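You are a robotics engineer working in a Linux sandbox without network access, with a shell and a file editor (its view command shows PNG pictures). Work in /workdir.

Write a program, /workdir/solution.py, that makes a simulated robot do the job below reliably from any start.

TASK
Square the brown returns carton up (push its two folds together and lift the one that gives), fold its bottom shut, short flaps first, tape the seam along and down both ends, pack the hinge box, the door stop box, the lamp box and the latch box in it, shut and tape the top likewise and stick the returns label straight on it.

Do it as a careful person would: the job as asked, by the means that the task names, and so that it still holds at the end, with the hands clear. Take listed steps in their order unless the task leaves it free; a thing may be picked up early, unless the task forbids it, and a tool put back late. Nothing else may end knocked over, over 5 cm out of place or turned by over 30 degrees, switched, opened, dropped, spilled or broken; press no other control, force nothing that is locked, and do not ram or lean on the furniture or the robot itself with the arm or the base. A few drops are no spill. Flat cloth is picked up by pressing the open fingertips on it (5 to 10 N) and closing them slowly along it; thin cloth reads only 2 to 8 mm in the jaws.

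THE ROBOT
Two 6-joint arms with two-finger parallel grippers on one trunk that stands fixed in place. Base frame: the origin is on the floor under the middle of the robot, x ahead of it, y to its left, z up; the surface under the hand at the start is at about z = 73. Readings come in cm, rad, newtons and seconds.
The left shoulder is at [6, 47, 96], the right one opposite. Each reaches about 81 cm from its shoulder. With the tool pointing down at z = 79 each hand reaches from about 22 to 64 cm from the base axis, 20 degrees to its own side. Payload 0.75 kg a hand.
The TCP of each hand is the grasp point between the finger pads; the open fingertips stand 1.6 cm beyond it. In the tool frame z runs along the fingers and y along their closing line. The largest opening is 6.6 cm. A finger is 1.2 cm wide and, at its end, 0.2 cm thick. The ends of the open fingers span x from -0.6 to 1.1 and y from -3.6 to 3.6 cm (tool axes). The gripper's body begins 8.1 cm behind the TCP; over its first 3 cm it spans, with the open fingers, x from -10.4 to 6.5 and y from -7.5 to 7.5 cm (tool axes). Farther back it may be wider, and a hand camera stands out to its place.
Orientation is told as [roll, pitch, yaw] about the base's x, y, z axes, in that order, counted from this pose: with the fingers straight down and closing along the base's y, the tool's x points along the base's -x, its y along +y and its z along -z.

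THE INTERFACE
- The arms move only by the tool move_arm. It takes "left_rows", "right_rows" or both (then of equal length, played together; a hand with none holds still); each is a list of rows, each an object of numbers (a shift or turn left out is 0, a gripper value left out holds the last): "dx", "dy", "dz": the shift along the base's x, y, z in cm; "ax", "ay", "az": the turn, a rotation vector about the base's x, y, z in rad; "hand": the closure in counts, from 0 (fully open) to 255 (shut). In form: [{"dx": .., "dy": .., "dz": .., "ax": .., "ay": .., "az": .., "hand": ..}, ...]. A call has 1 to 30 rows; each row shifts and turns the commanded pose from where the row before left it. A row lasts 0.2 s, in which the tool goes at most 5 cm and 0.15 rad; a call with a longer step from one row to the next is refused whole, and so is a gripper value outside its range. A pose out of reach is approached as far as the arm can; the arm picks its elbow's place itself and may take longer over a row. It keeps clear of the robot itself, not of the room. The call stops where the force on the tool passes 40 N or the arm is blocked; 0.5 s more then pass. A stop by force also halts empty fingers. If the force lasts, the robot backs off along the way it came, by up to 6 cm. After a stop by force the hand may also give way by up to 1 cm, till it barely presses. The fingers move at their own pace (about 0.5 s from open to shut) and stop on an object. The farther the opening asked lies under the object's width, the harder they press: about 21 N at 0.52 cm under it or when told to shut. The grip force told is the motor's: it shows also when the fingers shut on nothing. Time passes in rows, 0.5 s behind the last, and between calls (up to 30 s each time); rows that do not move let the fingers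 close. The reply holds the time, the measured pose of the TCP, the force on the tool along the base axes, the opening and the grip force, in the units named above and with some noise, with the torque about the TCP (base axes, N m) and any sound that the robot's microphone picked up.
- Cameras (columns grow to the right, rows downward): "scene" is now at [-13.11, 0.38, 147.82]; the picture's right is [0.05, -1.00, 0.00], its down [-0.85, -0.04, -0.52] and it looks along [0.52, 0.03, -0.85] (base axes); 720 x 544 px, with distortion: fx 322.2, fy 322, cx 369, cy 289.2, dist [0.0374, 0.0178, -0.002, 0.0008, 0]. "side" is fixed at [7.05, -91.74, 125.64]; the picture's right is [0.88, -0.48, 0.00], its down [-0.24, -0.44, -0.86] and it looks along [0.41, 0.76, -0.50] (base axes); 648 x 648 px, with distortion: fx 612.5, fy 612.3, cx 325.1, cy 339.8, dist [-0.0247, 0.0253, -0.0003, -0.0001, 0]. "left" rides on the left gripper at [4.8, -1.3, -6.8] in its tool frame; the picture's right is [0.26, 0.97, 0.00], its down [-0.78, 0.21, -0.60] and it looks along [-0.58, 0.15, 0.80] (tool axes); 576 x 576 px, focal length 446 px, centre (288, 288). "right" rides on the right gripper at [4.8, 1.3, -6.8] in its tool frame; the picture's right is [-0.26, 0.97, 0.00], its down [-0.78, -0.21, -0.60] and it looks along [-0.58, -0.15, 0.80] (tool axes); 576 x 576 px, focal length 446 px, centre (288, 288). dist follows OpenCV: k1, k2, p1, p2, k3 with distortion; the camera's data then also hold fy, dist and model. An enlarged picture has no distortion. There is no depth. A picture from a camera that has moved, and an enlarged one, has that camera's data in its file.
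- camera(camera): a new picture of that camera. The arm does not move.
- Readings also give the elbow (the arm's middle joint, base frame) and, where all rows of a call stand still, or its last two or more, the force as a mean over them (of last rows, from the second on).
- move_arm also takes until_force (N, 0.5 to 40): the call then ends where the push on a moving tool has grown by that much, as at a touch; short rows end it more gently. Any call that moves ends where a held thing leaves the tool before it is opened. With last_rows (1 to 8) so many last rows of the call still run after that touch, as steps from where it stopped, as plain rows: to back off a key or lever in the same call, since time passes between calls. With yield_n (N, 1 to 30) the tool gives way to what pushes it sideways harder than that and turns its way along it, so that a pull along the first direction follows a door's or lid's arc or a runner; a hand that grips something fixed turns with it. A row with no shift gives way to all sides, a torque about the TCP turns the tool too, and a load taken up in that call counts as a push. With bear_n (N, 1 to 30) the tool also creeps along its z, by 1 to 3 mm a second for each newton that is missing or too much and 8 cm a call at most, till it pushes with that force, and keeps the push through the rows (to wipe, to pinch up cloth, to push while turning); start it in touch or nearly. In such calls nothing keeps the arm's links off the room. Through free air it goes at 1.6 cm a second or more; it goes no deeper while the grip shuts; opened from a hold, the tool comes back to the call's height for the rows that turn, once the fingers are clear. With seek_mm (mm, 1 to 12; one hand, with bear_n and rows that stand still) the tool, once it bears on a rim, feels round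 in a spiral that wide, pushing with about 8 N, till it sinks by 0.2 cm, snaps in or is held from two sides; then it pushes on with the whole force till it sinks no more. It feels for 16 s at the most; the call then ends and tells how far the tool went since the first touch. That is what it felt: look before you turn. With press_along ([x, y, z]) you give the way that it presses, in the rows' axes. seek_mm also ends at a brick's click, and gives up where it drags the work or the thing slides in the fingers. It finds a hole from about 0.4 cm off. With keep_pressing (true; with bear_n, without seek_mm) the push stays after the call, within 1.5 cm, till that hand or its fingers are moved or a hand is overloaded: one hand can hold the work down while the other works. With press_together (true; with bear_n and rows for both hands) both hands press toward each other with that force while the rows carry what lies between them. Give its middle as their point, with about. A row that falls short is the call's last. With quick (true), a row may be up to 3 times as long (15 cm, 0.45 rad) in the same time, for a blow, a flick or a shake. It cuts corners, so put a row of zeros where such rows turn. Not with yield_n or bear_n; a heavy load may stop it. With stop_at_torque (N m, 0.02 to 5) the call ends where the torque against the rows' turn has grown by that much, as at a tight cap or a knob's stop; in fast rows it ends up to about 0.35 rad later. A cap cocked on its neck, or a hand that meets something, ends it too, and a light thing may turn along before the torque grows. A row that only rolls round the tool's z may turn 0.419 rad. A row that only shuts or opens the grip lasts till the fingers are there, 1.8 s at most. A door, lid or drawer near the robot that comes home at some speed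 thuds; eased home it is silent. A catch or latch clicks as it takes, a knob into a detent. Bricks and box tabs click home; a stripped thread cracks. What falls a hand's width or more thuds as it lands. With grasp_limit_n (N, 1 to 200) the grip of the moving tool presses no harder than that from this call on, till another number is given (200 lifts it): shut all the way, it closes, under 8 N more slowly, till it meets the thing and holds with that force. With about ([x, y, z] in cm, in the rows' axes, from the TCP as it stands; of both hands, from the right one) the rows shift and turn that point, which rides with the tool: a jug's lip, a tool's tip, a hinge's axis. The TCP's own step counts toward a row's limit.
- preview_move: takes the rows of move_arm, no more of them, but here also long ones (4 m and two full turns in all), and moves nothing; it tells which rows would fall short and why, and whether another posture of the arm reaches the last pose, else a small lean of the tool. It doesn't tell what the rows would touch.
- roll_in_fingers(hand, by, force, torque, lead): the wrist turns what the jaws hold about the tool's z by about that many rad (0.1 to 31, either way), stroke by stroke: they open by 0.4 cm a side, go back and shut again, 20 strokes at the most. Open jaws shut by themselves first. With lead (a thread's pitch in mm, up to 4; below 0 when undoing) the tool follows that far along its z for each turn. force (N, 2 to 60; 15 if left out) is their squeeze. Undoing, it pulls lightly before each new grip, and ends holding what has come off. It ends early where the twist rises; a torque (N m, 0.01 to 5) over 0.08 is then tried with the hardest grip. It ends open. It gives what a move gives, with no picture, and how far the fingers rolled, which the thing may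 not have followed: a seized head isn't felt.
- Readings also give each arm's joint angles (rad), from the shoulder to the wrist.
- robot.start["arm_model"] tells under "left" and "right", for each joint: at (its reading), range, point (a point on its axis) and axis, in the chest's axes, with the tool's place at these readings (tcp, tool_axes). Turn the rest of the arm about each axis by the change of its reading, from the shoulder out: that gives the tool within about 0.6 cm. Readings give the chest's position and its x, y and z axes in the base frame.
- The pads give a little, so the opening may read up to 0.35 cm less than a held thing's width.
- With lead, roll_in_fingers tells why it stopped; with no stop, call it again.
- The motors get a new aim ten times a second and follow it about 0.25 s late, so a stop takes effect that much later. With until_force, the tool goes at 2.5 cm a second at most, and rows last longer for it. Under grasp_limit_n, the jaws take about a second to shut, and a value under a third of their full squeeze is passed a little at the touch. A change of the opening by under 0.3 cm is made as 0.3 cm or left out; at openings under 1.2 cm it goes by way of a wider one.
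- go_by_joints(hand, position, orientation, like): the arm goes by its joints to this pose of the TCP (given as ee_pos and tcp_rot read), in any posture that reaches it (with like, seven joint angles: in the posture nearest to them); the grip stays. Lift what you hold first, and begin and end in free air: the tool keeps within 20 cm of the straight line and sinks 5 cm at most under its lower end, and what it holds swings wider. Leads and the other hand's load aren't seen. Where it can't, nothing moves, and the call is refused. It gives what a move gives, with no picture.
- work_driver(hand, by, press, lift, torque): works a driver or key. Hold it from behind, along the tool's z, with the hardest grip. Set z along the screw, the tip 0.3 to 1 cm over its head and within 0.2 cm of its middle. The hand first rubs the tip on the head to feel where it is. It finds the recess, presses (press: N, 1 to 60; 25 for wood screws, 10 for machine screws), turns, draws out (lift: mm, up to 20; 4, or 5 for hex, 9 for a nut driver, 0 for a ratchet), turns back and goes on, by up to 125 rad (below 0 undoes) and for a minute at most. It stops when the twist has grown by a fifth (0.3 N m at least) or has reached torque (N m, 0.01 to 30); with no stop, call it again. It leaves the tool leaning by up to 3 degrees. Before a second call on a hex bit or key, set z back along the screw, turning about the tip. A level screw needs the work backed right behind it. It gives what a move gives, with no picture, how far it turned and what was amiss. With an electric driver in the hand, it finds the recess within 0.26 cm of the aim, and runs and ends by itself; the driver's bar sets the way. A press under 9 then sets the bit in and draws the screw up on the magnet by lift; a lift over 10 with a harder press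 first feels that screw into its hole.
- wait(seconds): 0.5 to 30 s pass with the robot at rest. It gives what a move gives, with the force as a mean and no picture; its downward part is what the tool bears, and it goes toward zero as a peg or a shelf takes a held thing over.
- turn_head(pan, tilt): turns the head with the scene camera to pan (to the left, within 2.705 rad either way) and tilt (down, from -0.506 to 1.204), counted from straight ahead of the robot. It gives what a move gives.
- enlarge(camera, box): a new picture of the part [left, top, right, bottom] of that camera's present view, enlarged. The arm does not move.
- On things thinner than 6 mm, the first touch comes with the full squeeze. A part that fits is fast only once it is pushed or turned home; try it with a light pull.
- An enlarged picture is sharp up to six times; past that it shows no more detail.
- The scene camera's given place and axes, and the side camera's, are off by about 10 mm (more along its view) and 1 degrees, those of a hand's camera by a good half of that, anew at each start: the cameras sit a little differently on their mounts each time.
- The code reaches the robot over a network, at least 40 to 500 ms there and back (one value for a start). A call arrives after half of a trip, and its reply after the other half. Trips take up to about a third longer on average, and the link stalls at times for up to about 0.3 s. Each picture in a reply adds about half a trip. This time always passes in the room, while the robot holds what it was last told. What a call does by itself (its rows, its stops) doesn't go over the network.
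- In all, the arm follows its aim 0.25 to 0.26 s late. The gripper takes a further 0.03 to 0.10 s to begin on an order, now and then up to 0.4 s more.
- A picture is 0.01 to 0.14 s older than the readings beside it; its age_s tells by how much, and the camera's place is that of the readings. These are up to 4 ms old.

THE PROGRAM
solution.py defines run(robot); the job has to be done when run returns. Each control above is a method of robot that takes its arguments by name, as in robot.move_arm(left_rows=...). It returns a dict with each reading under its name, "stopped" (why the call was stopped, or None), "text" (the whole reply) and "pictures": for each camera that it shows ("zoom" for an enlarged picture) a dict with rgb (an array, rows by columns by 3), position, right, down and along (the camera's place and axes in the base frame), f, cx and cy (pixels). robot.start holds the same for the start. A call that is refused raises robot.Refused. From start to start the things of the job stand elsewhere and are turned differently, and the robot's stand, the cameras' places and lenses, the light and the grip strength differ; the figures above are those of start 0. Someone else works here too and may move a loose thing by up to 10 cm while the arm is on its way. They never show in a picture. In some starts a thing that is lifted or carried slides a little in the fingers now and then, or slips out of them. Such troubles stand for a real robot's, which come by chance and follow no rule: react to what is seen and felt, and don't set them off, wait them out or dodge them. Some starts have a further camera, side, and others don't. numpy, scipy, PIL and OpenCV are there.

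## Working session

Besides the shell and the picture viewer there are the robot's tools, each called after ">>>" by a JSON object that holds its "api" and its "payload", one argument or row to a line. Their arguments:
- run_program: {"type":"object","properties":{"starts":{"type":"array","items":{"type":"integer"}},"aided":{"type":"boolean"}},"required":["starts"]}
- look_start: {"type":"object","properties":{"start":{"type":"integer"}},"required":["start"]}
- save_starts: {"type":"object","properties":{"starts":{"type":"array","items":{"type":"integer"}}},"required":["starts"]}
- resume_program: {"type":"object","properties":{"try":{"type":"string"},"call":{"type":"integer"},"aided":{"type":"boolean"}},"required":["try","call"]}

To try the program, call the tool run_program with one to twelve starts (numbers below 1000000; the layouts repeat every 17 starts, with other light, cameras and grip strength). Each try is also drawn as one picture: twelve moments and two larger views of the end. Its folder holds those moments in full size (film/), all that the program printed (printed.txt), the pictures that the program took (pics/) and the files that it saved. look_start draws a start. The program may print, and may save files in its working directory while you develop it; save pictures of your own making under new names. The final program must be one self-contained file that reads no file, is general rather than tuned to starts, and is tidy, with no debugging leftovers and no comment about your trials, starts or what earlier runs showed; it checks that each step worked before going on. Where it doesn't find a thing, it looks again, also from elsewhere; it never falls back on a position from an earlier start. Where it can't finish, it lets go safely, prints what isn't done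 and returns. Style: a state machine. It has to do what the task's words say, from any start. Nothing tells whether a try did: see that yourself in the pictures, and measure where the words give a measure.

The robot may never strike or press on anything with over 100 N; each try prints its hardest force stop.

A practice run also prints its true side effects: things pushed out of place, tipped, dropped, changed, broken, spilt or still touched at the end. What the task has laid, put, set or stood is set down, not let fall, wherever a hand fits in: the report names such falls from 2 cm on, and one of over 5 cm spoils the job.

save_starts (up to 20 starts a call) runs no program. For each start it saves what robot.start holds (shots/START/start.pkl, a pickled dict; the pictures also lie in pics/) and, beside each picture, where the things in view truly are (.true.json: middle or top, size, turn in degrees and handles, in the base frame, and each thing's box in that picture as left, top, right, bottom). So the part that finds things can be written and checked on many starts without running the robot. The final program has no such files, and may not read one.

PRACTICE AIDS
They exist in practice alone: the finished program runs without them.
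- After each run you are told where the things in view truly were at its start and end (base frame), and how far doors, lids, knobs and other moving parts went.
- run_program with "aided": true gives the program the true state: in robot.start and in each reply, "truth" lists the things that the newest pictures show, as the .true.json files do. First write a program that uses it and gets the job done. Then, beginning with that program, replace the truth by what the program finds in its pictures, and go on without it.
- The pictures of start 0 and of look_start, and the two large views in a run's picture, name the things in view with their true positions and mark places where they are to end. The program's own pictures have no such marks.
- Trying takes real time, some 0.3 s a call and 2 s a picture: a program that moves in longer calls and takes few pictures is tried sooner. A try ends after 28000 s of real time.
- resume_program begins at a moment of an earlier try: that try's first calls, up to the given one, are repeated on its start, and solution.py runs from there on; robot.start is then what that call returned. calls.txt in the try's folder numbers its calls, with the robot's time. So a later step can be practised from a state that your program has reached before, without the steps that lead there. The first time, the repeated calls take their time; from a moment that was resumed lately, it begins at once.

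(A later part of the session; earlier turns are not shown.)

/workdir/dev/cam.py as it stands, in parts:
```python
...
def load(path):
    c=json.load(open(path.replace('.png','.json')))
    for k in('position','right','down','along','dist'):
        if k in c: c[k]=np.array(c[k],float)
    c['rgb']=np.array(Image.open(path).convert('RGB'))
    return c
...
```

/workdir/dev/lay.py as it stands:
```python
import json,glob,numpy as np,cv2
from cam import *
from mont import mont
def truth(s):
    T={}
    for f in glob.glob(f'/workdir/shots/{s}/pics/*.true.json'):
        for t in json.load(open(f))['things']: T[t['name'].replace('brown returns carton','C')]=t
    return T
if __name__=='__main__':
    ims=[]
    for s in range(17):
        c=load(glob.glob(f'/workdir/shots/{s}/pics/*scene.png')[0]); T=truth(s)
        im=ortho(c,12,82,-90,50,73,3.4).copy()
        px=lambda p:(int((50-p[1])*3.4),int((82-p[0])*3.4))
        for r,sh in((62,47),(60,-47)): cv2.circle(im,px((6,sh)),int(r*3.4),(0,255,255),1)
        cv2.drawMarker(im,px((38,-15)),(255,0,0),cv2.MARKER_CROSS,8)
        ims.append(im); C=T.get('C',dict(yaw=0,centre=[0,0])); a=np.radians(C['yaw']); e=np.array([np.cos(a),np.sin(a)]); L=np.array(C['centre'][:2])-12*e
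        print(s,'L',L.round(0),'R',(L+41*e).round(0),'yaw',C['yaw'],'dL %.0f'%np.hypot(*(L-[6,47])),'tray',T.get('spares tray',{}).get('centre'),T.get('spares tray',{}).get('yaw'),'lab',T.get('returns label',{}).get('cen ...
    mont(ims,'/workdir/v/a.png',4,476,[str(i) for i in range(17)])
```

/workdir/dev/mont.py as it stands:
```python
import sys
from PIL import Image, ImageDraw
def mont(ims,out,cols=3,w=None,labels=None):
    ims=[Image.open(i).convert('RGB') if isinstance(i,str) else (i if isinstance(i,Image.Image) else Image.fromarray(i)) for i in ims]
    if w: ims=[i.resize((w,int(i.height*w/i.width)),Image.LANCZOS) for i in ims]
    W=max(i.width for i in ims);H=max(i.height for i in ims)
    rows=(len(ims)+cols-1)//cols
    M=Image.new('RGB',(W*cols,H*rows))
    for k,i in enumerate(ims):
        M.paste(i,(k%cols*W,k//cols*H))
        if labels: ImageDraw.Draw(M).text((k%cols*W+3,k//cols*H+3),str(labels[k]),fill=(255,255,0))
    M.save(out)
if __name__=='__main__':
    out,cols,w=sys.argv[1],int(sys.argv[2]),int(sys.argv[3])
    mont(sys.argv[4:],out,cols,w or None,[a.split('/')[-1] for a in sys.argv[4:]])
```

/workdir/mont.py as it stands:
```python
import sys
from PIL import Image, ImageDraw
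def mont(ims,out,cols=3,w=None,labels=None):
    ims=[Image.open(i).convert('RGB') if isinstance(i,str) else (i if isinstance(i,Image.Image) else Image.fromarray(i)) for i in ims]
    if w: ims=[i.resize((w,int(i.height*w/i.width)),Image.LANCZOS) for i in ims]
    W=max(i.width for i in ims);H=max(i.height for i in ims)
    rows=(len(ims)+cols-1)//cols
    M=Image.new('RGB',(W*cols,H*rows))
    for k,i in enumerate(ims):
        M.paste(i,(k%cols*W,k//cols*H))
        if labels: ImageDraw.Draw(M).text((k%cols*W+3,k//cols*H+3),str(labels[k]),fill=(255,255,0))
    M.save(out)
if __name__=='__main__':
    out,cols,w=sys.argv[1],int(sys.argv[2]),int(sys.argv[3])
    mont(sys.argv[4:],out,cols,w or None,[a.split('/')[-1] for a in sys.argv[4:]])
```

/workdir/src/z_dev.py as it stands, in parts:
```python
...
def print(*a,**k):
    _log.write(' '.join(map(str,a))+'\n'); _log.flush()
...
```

View /workdir/v/a.png

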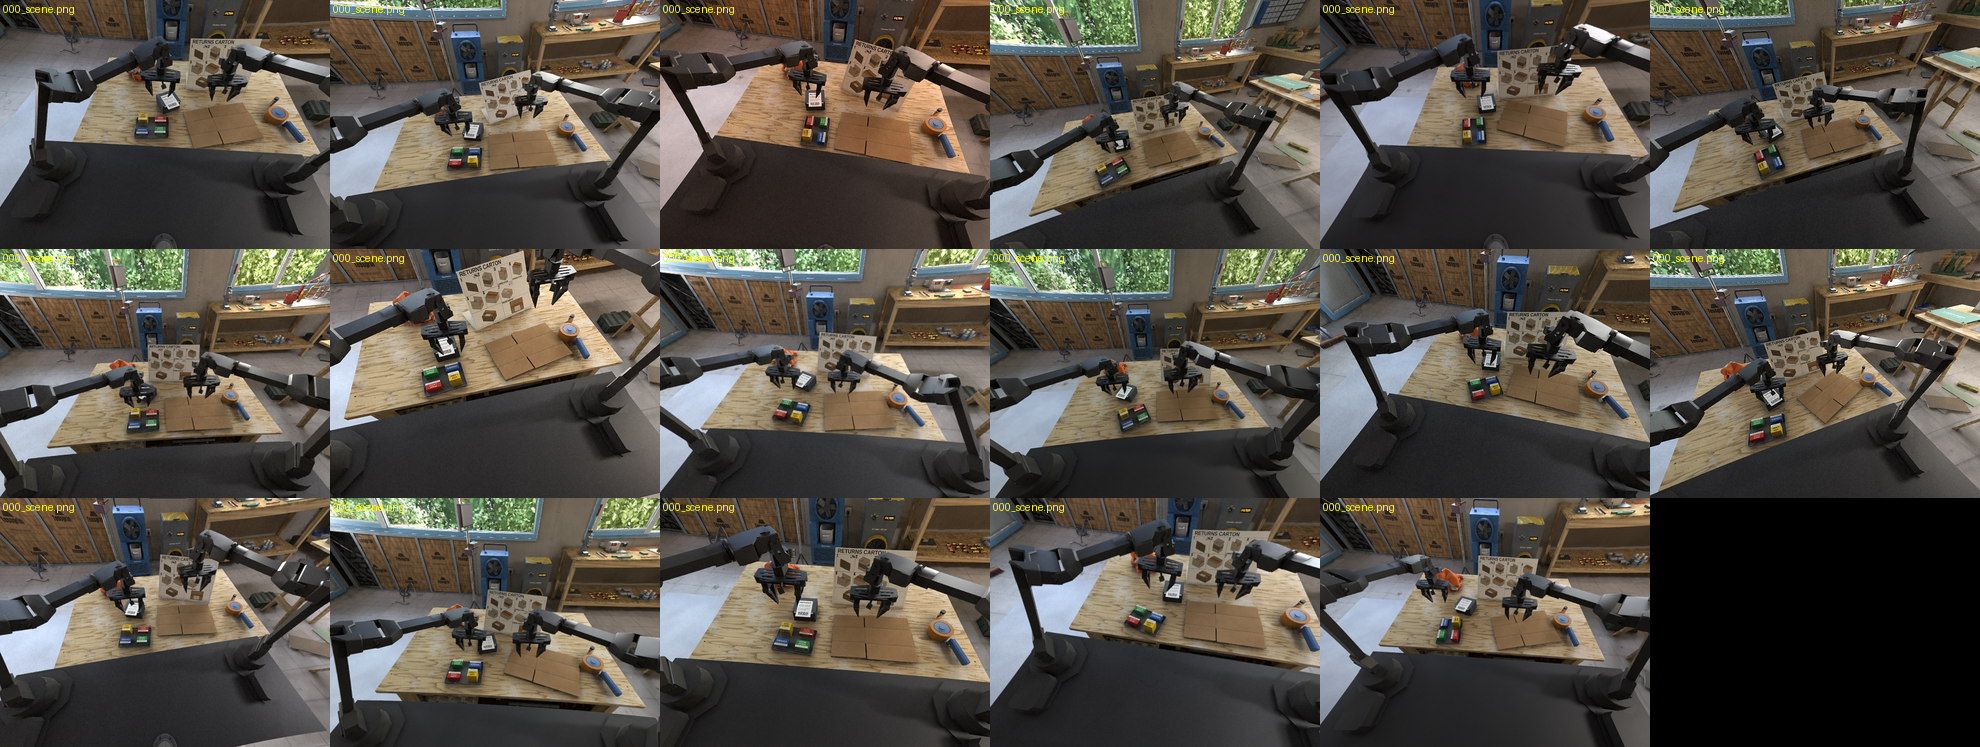

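```bash
cd /workdir/dev && python3 lay.py; python3 - <<'E'
import json,glob,numpy as np
from lay import truth
for s in range(17):
    c=json.load(open(glob.glob(f'/workdir/shots/{s}/pics/*scene.json')[0])); T=truth(s); g=T.get('blue tape gun',{})
    print(s,np.round(c['position']),np.round(c['along'],2),round(c['f']),g.get('centre'),g.get('yaw'),g.get('handles'))
E
```

```text
0 L [ 35. -10.] R [ 45. -50.] yaw -76.0 dL 64 tray [34.9, 11.3, 73.6] -87.0 lab [50.4, 1.5, 80.5] -61.0
1 L [39. -2.] R [ 36. -42.] yaw -93.0 dL 58 tray [34.8, 13.2, 73.6] 83.0 lab [50.9, 8.3, 80.5] -104.0
2 L [38.  3.] R [ 36. -38.] yaw -93.0 dL 55 tray [34.4, 15.0, 73.6] 3.0 lab [52.4, 18.9, 80.5] -77.0
3 L [ 47. -10.] R [ 47. -51.] yaw -90.0 dL 70 tray [38.4, 13.8, 73.6] -71.0 lab [56.9, 5.7, 80.5] -90.0
4 L [49. -3.] R [ 38. -42.] yaw -106.0 dL 66 tray [34.3, 15.1, 73.6] 8.0 lab [52.4, 7.9, 80.5] -78.0
5 L [47. -9.] R [ 47. -50.] yaw -90.0 dL 69 tray [40.4, 14.9, 73.6] 12.0 lab [59.0, 9.5, 80.5] -65.0
6 L [44. -0.] R [ 44. -42.] yaw -90.0 dL 61 tray [38.7, 13.5, 73.6] -89.0 lab [58.1, 14.8, 80.5] -124.0
7 L [ 43. -13.] R [ 51. -53.] yaw -78.0 dL 70 tray [37.4, 13.0, 73.6] 96.0 lab [51.8, 9.9, 80.5] -83.0
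8 L [37.  7.] R [ 41. -34.] yaw -84.0 dL 51 tray [34.3, 26.3, 73.6] 79.0 lab [55.6, 23.1, 80.5] -115.0
9 L [-12.   0.] R [29.  0.] yaw 0 dL 50 tray [34.7, 14.7, 73.6] -69.0 lab [52.4, 22.3, 80.5] -114.0
10 L [48. -1.] R [ 43. -42.] yaw -96.0 dL 64 tray [36.6, 13.9, 73.6] 117.0 lab [54.8, 13.7, 80.5] -86.0
11 L [ 36. -15.] R [ 53. -52.] yaw -65.0 dL 69 tray [33.0, 10.9, 73.6] 85.0 lab [49.1, 4.7, 80.5] -69.0
12 L [47. -5.] R [ 43. -46.] yaw -96.0 dL 66 tray [35.3, 10.3, 73.6] -99.0 lab [54.4, 10.2, 80.5] -107.0
13 L [54. -4.] R [ 42. -44.] yaw -107.0 dL 70 tray [39.9, 21.4, 73.6] 90.0 lab [57.8, 10.4, 80.5] -75.0
14 L [42.  0.] R [ 42. -41.] yaw -90.0 dL 59 tray [36.4, 18.5, 73.6] -95.0 lab [51.9, 15.7, 80.5] -90.0
15 L [45. -3.] R [ 45. -44.] yaw -90.0 dL 63 tray [38.7, 19.2, 73.6] 75.0 lab [58.4, 6.0, 80.5] -90.0
16 L [41.  0.] R [ 51. -39.] yaw -76.0 dL 58 tray [40.3, 29.2, 73.6] -175.0 lab [58.5, 22.5, 80.5] -106.0
0 [-13.   0. 148.] [ 0.52  0.03 -0.85] 322 None None None
1 [-12.  -1. 149.] [ 0.64 -0.09 -0.76] 306 None None None
2 [-13.   1. 148.] [ 0.55  0.09 -0.83] 332 None None None
3 [-12.  -3. 150.] [ 0.69 -0.22 -0.69] 270 None None None
4 [-13.   0. 148.] [ 0.53  0.03 -0.85] 302 None None None
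5 [-12.  -3. 149.] [ 0.64 -0.2  -0.74] 301 None None None
6 [-11.  -0. 150.] [ 0.75 -0.04 -0.66] 298 None None None
7 [-13.  -2. 148.] [ 0.52 -0.13 -0.85] 374 None None None
8 [-12.   0. 150.] [ 0.7   0.03 -0.71] 304 None None None
9 [-11.  -1. 150.] [ 0.73 -0.05 -0.69] 269 None None None
10 [-12.   2. 149.] [ 0.6   0.11 -0.79] 317 None None None
11 [-12.  -3. 150.] [ 0.65 -0.26 -0.72] 306 None None None
12 [-13.  -1. 148.] [ 0.56 -0.1  -0.82] 284 None None None
13 [-11.   1. 150.] [ 0.75  0.05 -0.66] 344 None None None
14 [-12.   1. 149.] [ 0.6   0.04 -0.8 ] 383 None None None
15 [-13.   1. 148.] [ 0.53  0.09 -0.84] 345 None None None
16 [-12.   1. 149.] [ 0.61  0.05 -0.79] 302 None None None
```

View /workdir/v/a.png

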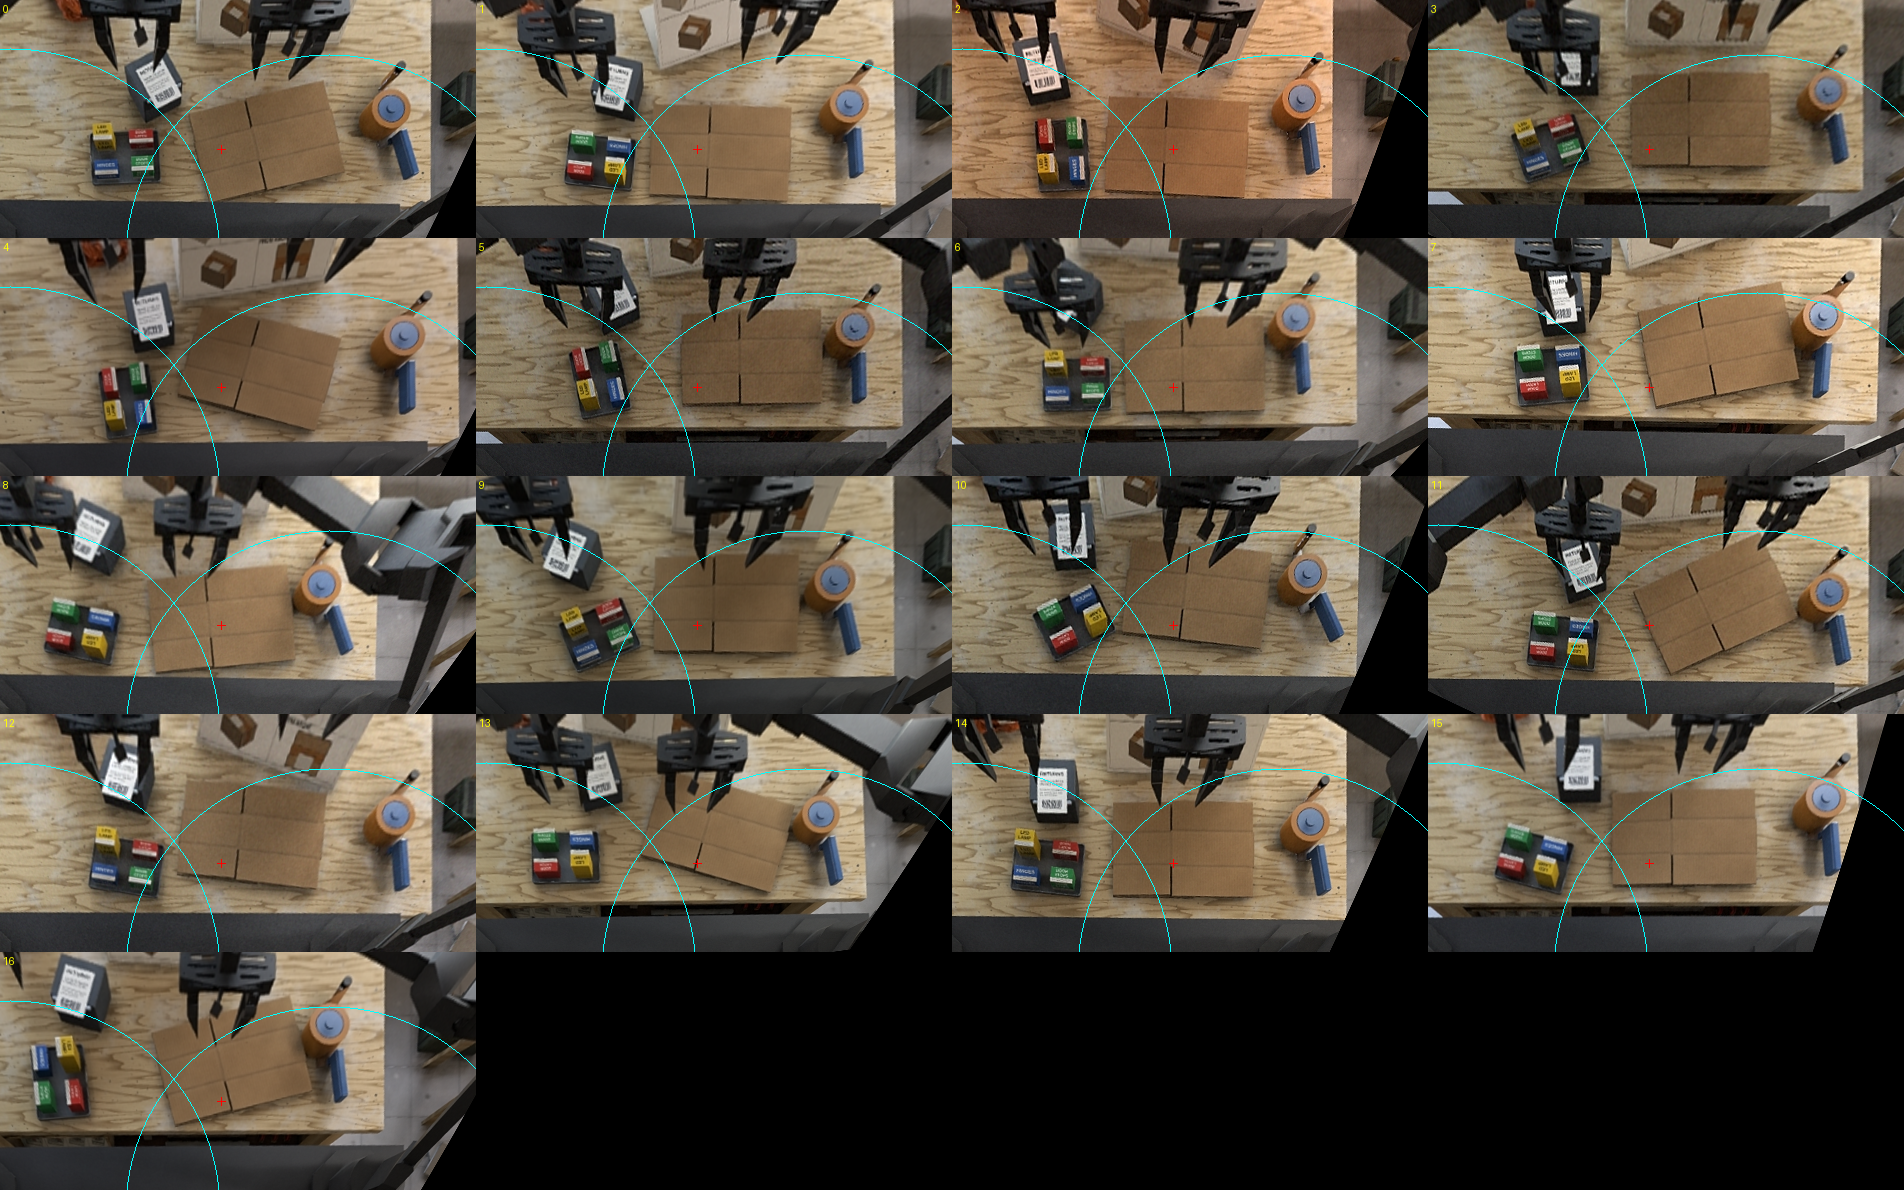

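```bash
cd /workdir && for r in 019 024 026 027 052 053 054; do echo "##### $r"; f=$(ls runs/${r}_*/solution.py | head -1); awk '/^def run\(/{p=1} p' $f | cut -c1-260; done; for r in 023 024 027 028; do grep -h "T " runs/${r}_*/log.txt | cut -c1-150 | head -8; echo; done
```

```text
##### 019
def run(robot):
    b=Bot(robot); b.verbose=False; b.snap()
    C,e,n,az=cart(tru(robot.camera(camera='scene')))
    p0=b.cmd['right'][0]
    arc=lambda a:(p0+17*(cs(a)-cs(15))*e+17*(sn(a)-sn(15))*Z+min(1,(a-15)/25)*3.5*e,None)
    b.move(right=[arc(a) for a in np.linspace(15,66,9)[1:]],v=1); s1(b.r,'right'); tr(b.snap(C+8*e,30),['wall'])
    b.move(right=[(arc(a)[0]+(66-a)/20*e,None) for a in np.linspace(66,12,8)[1:]],v=1.5)
    b.move(left=(b.pose('left')[0]-8*e-6*n+22*Z,None),right=(b.cmd['right'][0]+3*e+20*Z,None))
    b.snap(); T=tr(robot.camera(camera='scene'),['C']); C,e,n,az=cart(T)
    b.verbose=True
    R=tool(az+90,56,90); E=C+8.5*e-13.55*n
    lo=lambda pt:ftip(pt,R,-np.sign(R[2,1]))
    p2=np.array([42,-22,101.])
    def up(p1,f): return p1+(p2-p1)*[f,f,np.sin(f*1.3)/np.sin(1.3)],tool(az+90,56*(1-f)+8*f,90)
    gop(b,'right',[lo(E-1*n+14*Z),lo(E+2.5*n+1.8*Z)]+[up(lo(E+2.5*n+1.8*Z)[0],f) for f in(.33,.66,1)])
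    b.reach(right=lo(E-1.5*n+3*Z)); b.reach(right=lo(E+2.5*n+1.8*Z),v=1)
    tr(b.snap(E+5*Z,16),['C'])
    b.by('right',1.2*Z); b.grip('right',255)
    tr(b.snap(E+5*Z,16),['C'])
    p1=b.cmd['right'][0]
    for f in(0.33,0.66,1):
        b.move(right=up(p1,f),v=1.5,w=0.06); tr(b.snap(C+14*Z,28),['C'])
##### 024
def run(robot):
    b=Bot(robot); b.snap()
    az=-65; e=hd(az); m=np.cross(Z,e); Cc=np.array([38,-20,0.])
    Hn=Cc+8.5*m-8*e+91.6*Z
    def pin(t,dz):
        R=tool(az+90,t,-90); return Hn+dz*Z-7.6*R[:,2],R
    b.move(right=[pin(-14,3),pin(-14,-0.1)],v=1,w=0.05)
    r=b.snap(Cc+88*Z,26); tr(r,['C'])
    b.move(right=pin(0,-0.1),v=1,w=0.05)
    r=b.snap(Cc+88*Z,26); tr(r,['C']); 
    L,A,R_,B,th,e,m=stand(robot.camera(camera='scene')); print(L,A,R_,B,th,azi(e))
    def push(t,s=11.5):
        d=cs(t)*e+sn(t)*m; o=-sn(t)*e+cs(t)*m
        return B-s*d+.6*o+89.5*Z
    R=tool(az-15,60,90); lo=lambda pt,R=R:ftip(pt,R,-np.sign(R[2,1]),0)
    way=[lo(push(t)) for t in(15,30,45,60,75,90)]
    gop(b,'left',[lo(push(10)+8*Z-3*e)]+way)
    for w in(way[:3],way[3:]):
        b.move(left=w,v=1); tr(b.snap(Cc+88*Z,26),['C'])
    print(stand(robot.camera(camera='scene')))
##### 026
def run(robot):
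    b=Bot(robot); b.snap(); Cc=np.array([38,-20,0.])
    L,A,R_,B,th,e,m=stand(robot.camera(camera='scene'))
    b.by('left',-14*e+2*Z,v=1.5)
    L,A,R_,B,th,e,m=stand(robot.camera(camera='scene')); print(L,A,R_,B,th,azi(e))
    b.wait(5); print(stand(robot.camera(camera='scene'))[4])
    R=tool(azi(e),58,0); Hn=B-8.5*m+91.25*Z
    arc=lambda a,r=6.3:tip(Hn+r*(sn(a)*e+cs(a)*Z)+.5*(-cs(a)*e+sn(a)*Z),R)
    p0=tip(Hn-11*e+3*Z,R); p1=tip(Hn-.5*e+2*Z,R)
    gop(b,'left',[p0,p1,arc(0),arc(45),arc(90)])
    b.move(left=p1,v=1,still=1); tr(b.snap(Cc+90*Z,22),['C'])
    b.move(left=arc(0),v=1,still=1); tr(b.snap(Cc+90*Z,22),['C'])
    for a in(20,45,70,92):
        b.move(left=[arc(a-11),arc(a)],v=.7,still=2); tr(b.snap(Cc+90*Z,22),['C'])
##### 027
def run(robot):
    b=Bot(robot); b.snap(); Cc=np.array([38,-20,0.])
    L,A,R_,B,th,e,m=stand(robot.camera(camera='scene')); print(th)
    b.by('left',-12*e+2*Z,v=1.5)
    b.grip('right',0); b.by('right',6*Z)
    L,A,R_,B,th,e,m=stand(robot.camera(camera='scene')); print(L,A,R_,B,th,azi(e))
    Cc=(L+R_)/2
    def arc(s,a,r=6.3,back=0): return tip(Cc-s*12*e+91.25*Z+r*(sn(a)*s*e+cs(a)*Z)+(.5+back)*(-cs(a)*s*e+sn(a)*Z),tool(azi(s*e),58,0))
    gop(b,'left',[arc(1,0,7,6),arc(1,0),arc(1,45),arc(1,90)])
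    gop(b,'right',[arc(-1,0,12,6),arc(-1,0),arc(-1,45),arc(-1,90)])
    b.move(left=arc(1,0,6.3,2),right=arc(-1,0,6.3,2))
    for a in(0,15,30,50,70,90,110):
        b.move(left=[arc(1,max(0,a-10)),arc(1,a)],right=[arc(-1,max(0,a-10)),arc(-1,a)],v=.7,still=2); tr(b.snap(Cc+90*Z,22),['C'])
    b.move(left=arc(1,0,9,2),right=arc(-1,0,9,2),v=1); tr(b.snap(Cc+90*Z,22),['C'])
##### 052
def run(robot):
    b=Bot(robot); t=Taper(b); h='right'
    t.go(-14.5,-4.5,146,n=2); t.look('near',-12,12,'scene')
    for s in(-13.6,-13.1,-12.6,-12.1):
        t.go(s,-4.5,146,v=.3); t.look('slow',-12,12,'scene')
    t.locate(robot.camera(camera='scene'))
    t.go(-15,-4.5,146,n=2); t.go(-12.4,-4.5,146,v=3); t.look('tap',-12,12,'scene')
    t.go(-16,0,140); t.go(-10,12,100,v=2); t.go(15,12,80,v=2);  t.look('away',-12,12,'scene')
##### 053
def run(robot):
    b=Bot(robot); t=Taper(b); h='right'
    b.by('left',[0,0,4]); b.grip('left',255)
    R=tool(-108,65,-90); P=t.P(-10,6.7,0)
    b.move(left=tip(P+4*Z,R)); b.reach(left=tip(P+1*Z,R)); b.track('left',[(tip(P,R),-6*Z)],n=2,lim=(3,0.1))
    t.look('held',-6,16)
    for s,th in((-1,90),(-6,105),(-11,125)): t.go(s,1.2,th,(1,4),n=1,free=(1,1,0))
    t.look('top',-10,12)
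    t.go(-12.3,1.2,138,(0,3),n=1,free=(1,1,0)); t.look('edge',-10,12)
    t.go(-13.2,0.5,148,(-1,1),n=1,free=(0,1,1)); t.look('corner',-10,12)
    t.go(-13.2,-2,152,(-2,0),n=1,free=(0,1,1)); t.look('w2',-10,12)
    t.go(-13.2,-5,152,(-2,0),n=1,free=(0,1,1)); t.look('w2',-10,12)
    t.go(-15.5,-5,150); t.go(-16,0,145); t.go(-15,6,125); t.go(-5,14,100,v=2);  t.go(15,12,80,v=2); b.by('left',[0,0,8]); b.by('left',[0,25,3]); t.look('away',-8,14,'scene')
##### 054
def run(robot):
    b=Bot(robot); t=Taper(b); h='right'
    for s,th in((-1,85),(-6,95),(-11.5,100)): t.go(s,1.2,th,(1,4),n=1,free=(1,1,0))
    t.look('top',-10,12)
    t.go(-12.5,2.2,105); t.go(-13.5,1.8,155,n=1); t.g.cal(t.look('air',-10,12))
    t.go(-14.5,-1.5,155,n=2); t.g.cal(t.look('beside',-10,12))
    for F in(1,2,3):
        t.go(-13.3,-1.5,155,(-F,0),n=1,free=(0,1,1)); t.look('press',-10,12)
    for z in(-3,-4.5,-5.5):
        t.go(-13.3,z,155,(-3,0),n=1,free=(0,1,1)); t.look('w2',-10,12)
    t.go(-15.5,-5,150); t.go(-16,0,145); t.go(-15,6,125); t.go(-5,14,100,v=2);  t.go(15,12,80,v=2); b.by('left',[0,0,8]); b.by('left',[0,25,3]); t.look('away',-8,14,'scene')
   T Bb:0 Bt:0 Bw:164 C:[40.8, -9.6, 73.2] y-92.0 t0 z[73.0, 73.3]  Lb:0 Lw:16 Rb:-0 Rt:0 Rw:16
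   T Bb:0 Bt:0 Bw:166 C:[45.3, -9.6, 73.2] y-91.0 t0 z[73.0, 73.3]  Fb:1 Lb:0 Lw:14 Rb:-0 Rw:14
   T Bb:0 Bt:0 Bw:166 C:[45.3, -9.6, 73.2] y-91.0 t0 z[73.0, 73.3]  Fb:1 Ft:0 Lb:0 Lw:14 Rb:-0 Rw:14
   T Bb:-0 Bt:0 Bw:158 C:[45.3, -10.0, 73.2] y-89.0 t0 z[73.0, 73.4]  Fb:1 Lb:0 Lw:22 Rb:-0 Rt:0 Rw:22
   T Bb:-35 Bt:-1 Bw:178 C:[46.2, -9.2, 74.7] y-91.0 t8 z[73.8, 75.6]  Fb:0 Lb:-0 Lw:2 Rb:0 Rt:2 Rw:2
   T Bb:-29 Bt:-1 Bw:178 C:[46.1, -10.0, 79.8] y-91.0 t30 z[77.1, 82.6]  Fb:0 Lb:-0 Lw:2 Rb:0 Rt:1 Rw:2
   T Bb:-20 Bt:-1 Bw:171 C:[43.6, -10.9, 84.2] y-92.0 t54 z[79.8, 88.7]  Fb:0 Lb:-0 Lw:9 Rb:0 Rw:9
   T Bb:-16 Bt:-1 Bw:156 C:[39.1, -13.0, 87.2] y-92.0 t71 z[82.1, 92.4]  Fb:0 Lb:-0 Lw:24 Rb:0 Rw:24

   T Bb:-16 Bt:-1 Bw:156 C:[33.9, -6.2, 89.0] y-74.0 t85 z[83.5, 94.4]  Fb:0 Lb:-0 Lt:-1 Lw:24 Rb:0 Rw:24
   T Bb:-16 Bt:-1 Bw:156 C:[35.3, -5.7, 87.0] y-73.0 t72 z[81.5, 92.6]  Fb:0 Lb:-0 Lt:-1 Lw:24 Rb:0 Rw:24
   T Bb:-14 Bw:147 C:[32.9, -8.1, 86.6] y-70.0 t74 z[81.1, 92.0]  Fb:0 Ft:3 Lb:-0 Lt:-1 Lw:33 Rb:0 Rw:33
   T Bb:-7 Bt:-1 Bw:105 C:[28.7, -21.1, 86.5] y-71.0 t82 z[81.5, 91.5]  Fb:0 Ft:3 Lb:-0 Lw:75 Rb:0 Rw:75

   T Bb:-10 Bw:121 C:[24.9, -21.2, 86.6] y-69.0 t90 z[81.6, 91.7]  Fb:0 Lb:1 Lt:-1 Lw:59 Rb:0 Rt:1 Rw:59
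   T Bb:-11 Bt:0 Bw:125 C:[23.1, -21.8, 86.6] y-63.0 t90 z[81.6, 91.7]  Fb:-0 Lb:4 Lt:-1 Lw:55 Rb:2 Rt:1 Rw:55
   T Bb:-15 Bt:0 Bw:127 C:[23.1, -21.8, 86.6] y-62.0 t90 z[81.6, 91.7]  Fb:-4 Lb:9 Lt:-1 Lw:53 Rb:8 Rt:1 Rw:53
   T Bb:-26 Bt:-1 Bw:133 C:[23.0, -21.2, 86.6] y-62.0 t90 z[81.6, 91.7]  Fb:-8 Lb:14 Lt:-1 Lw:47 Rb:17 Rt:1 Rw:47
   T Bb:-24 Bt:-1 Bw:137 C:[23.3, -20.5, 86.6] y-61.0 t90 z[81.6, 91.7]  Fb:-2 Lb:5 Lt:-1 Lw:43 Rb:14 Rt:1 Rw:43
   T Bb:-25 Bw:147 C:[24.2, -18.7, 86.7] y-56.0 t90 z[81.6, 91.7]  Fb:-4 Lb:6 Lt:-1 Lw:33 Rb:5 Rt:1 Rw:33
   T Bb:-30 Bt:3 Bw:151 C:[24.6, -17.9, 86.6] y-55.0 t90 z[81.6, 91.7]  Fb:-6 Lb:8 Lt:-1 Lw:29 Rb:2 Rt:-1 Rw:29
   T Bb:-23 Bt:1 Bw:148 C:[24.4, -24.0, 90.7] y-50.0 t83 z[85.6, 95.8]  Fb:-1 Lb:3 Lw:32 Rb:5 Rt:-1 Rw:32
```

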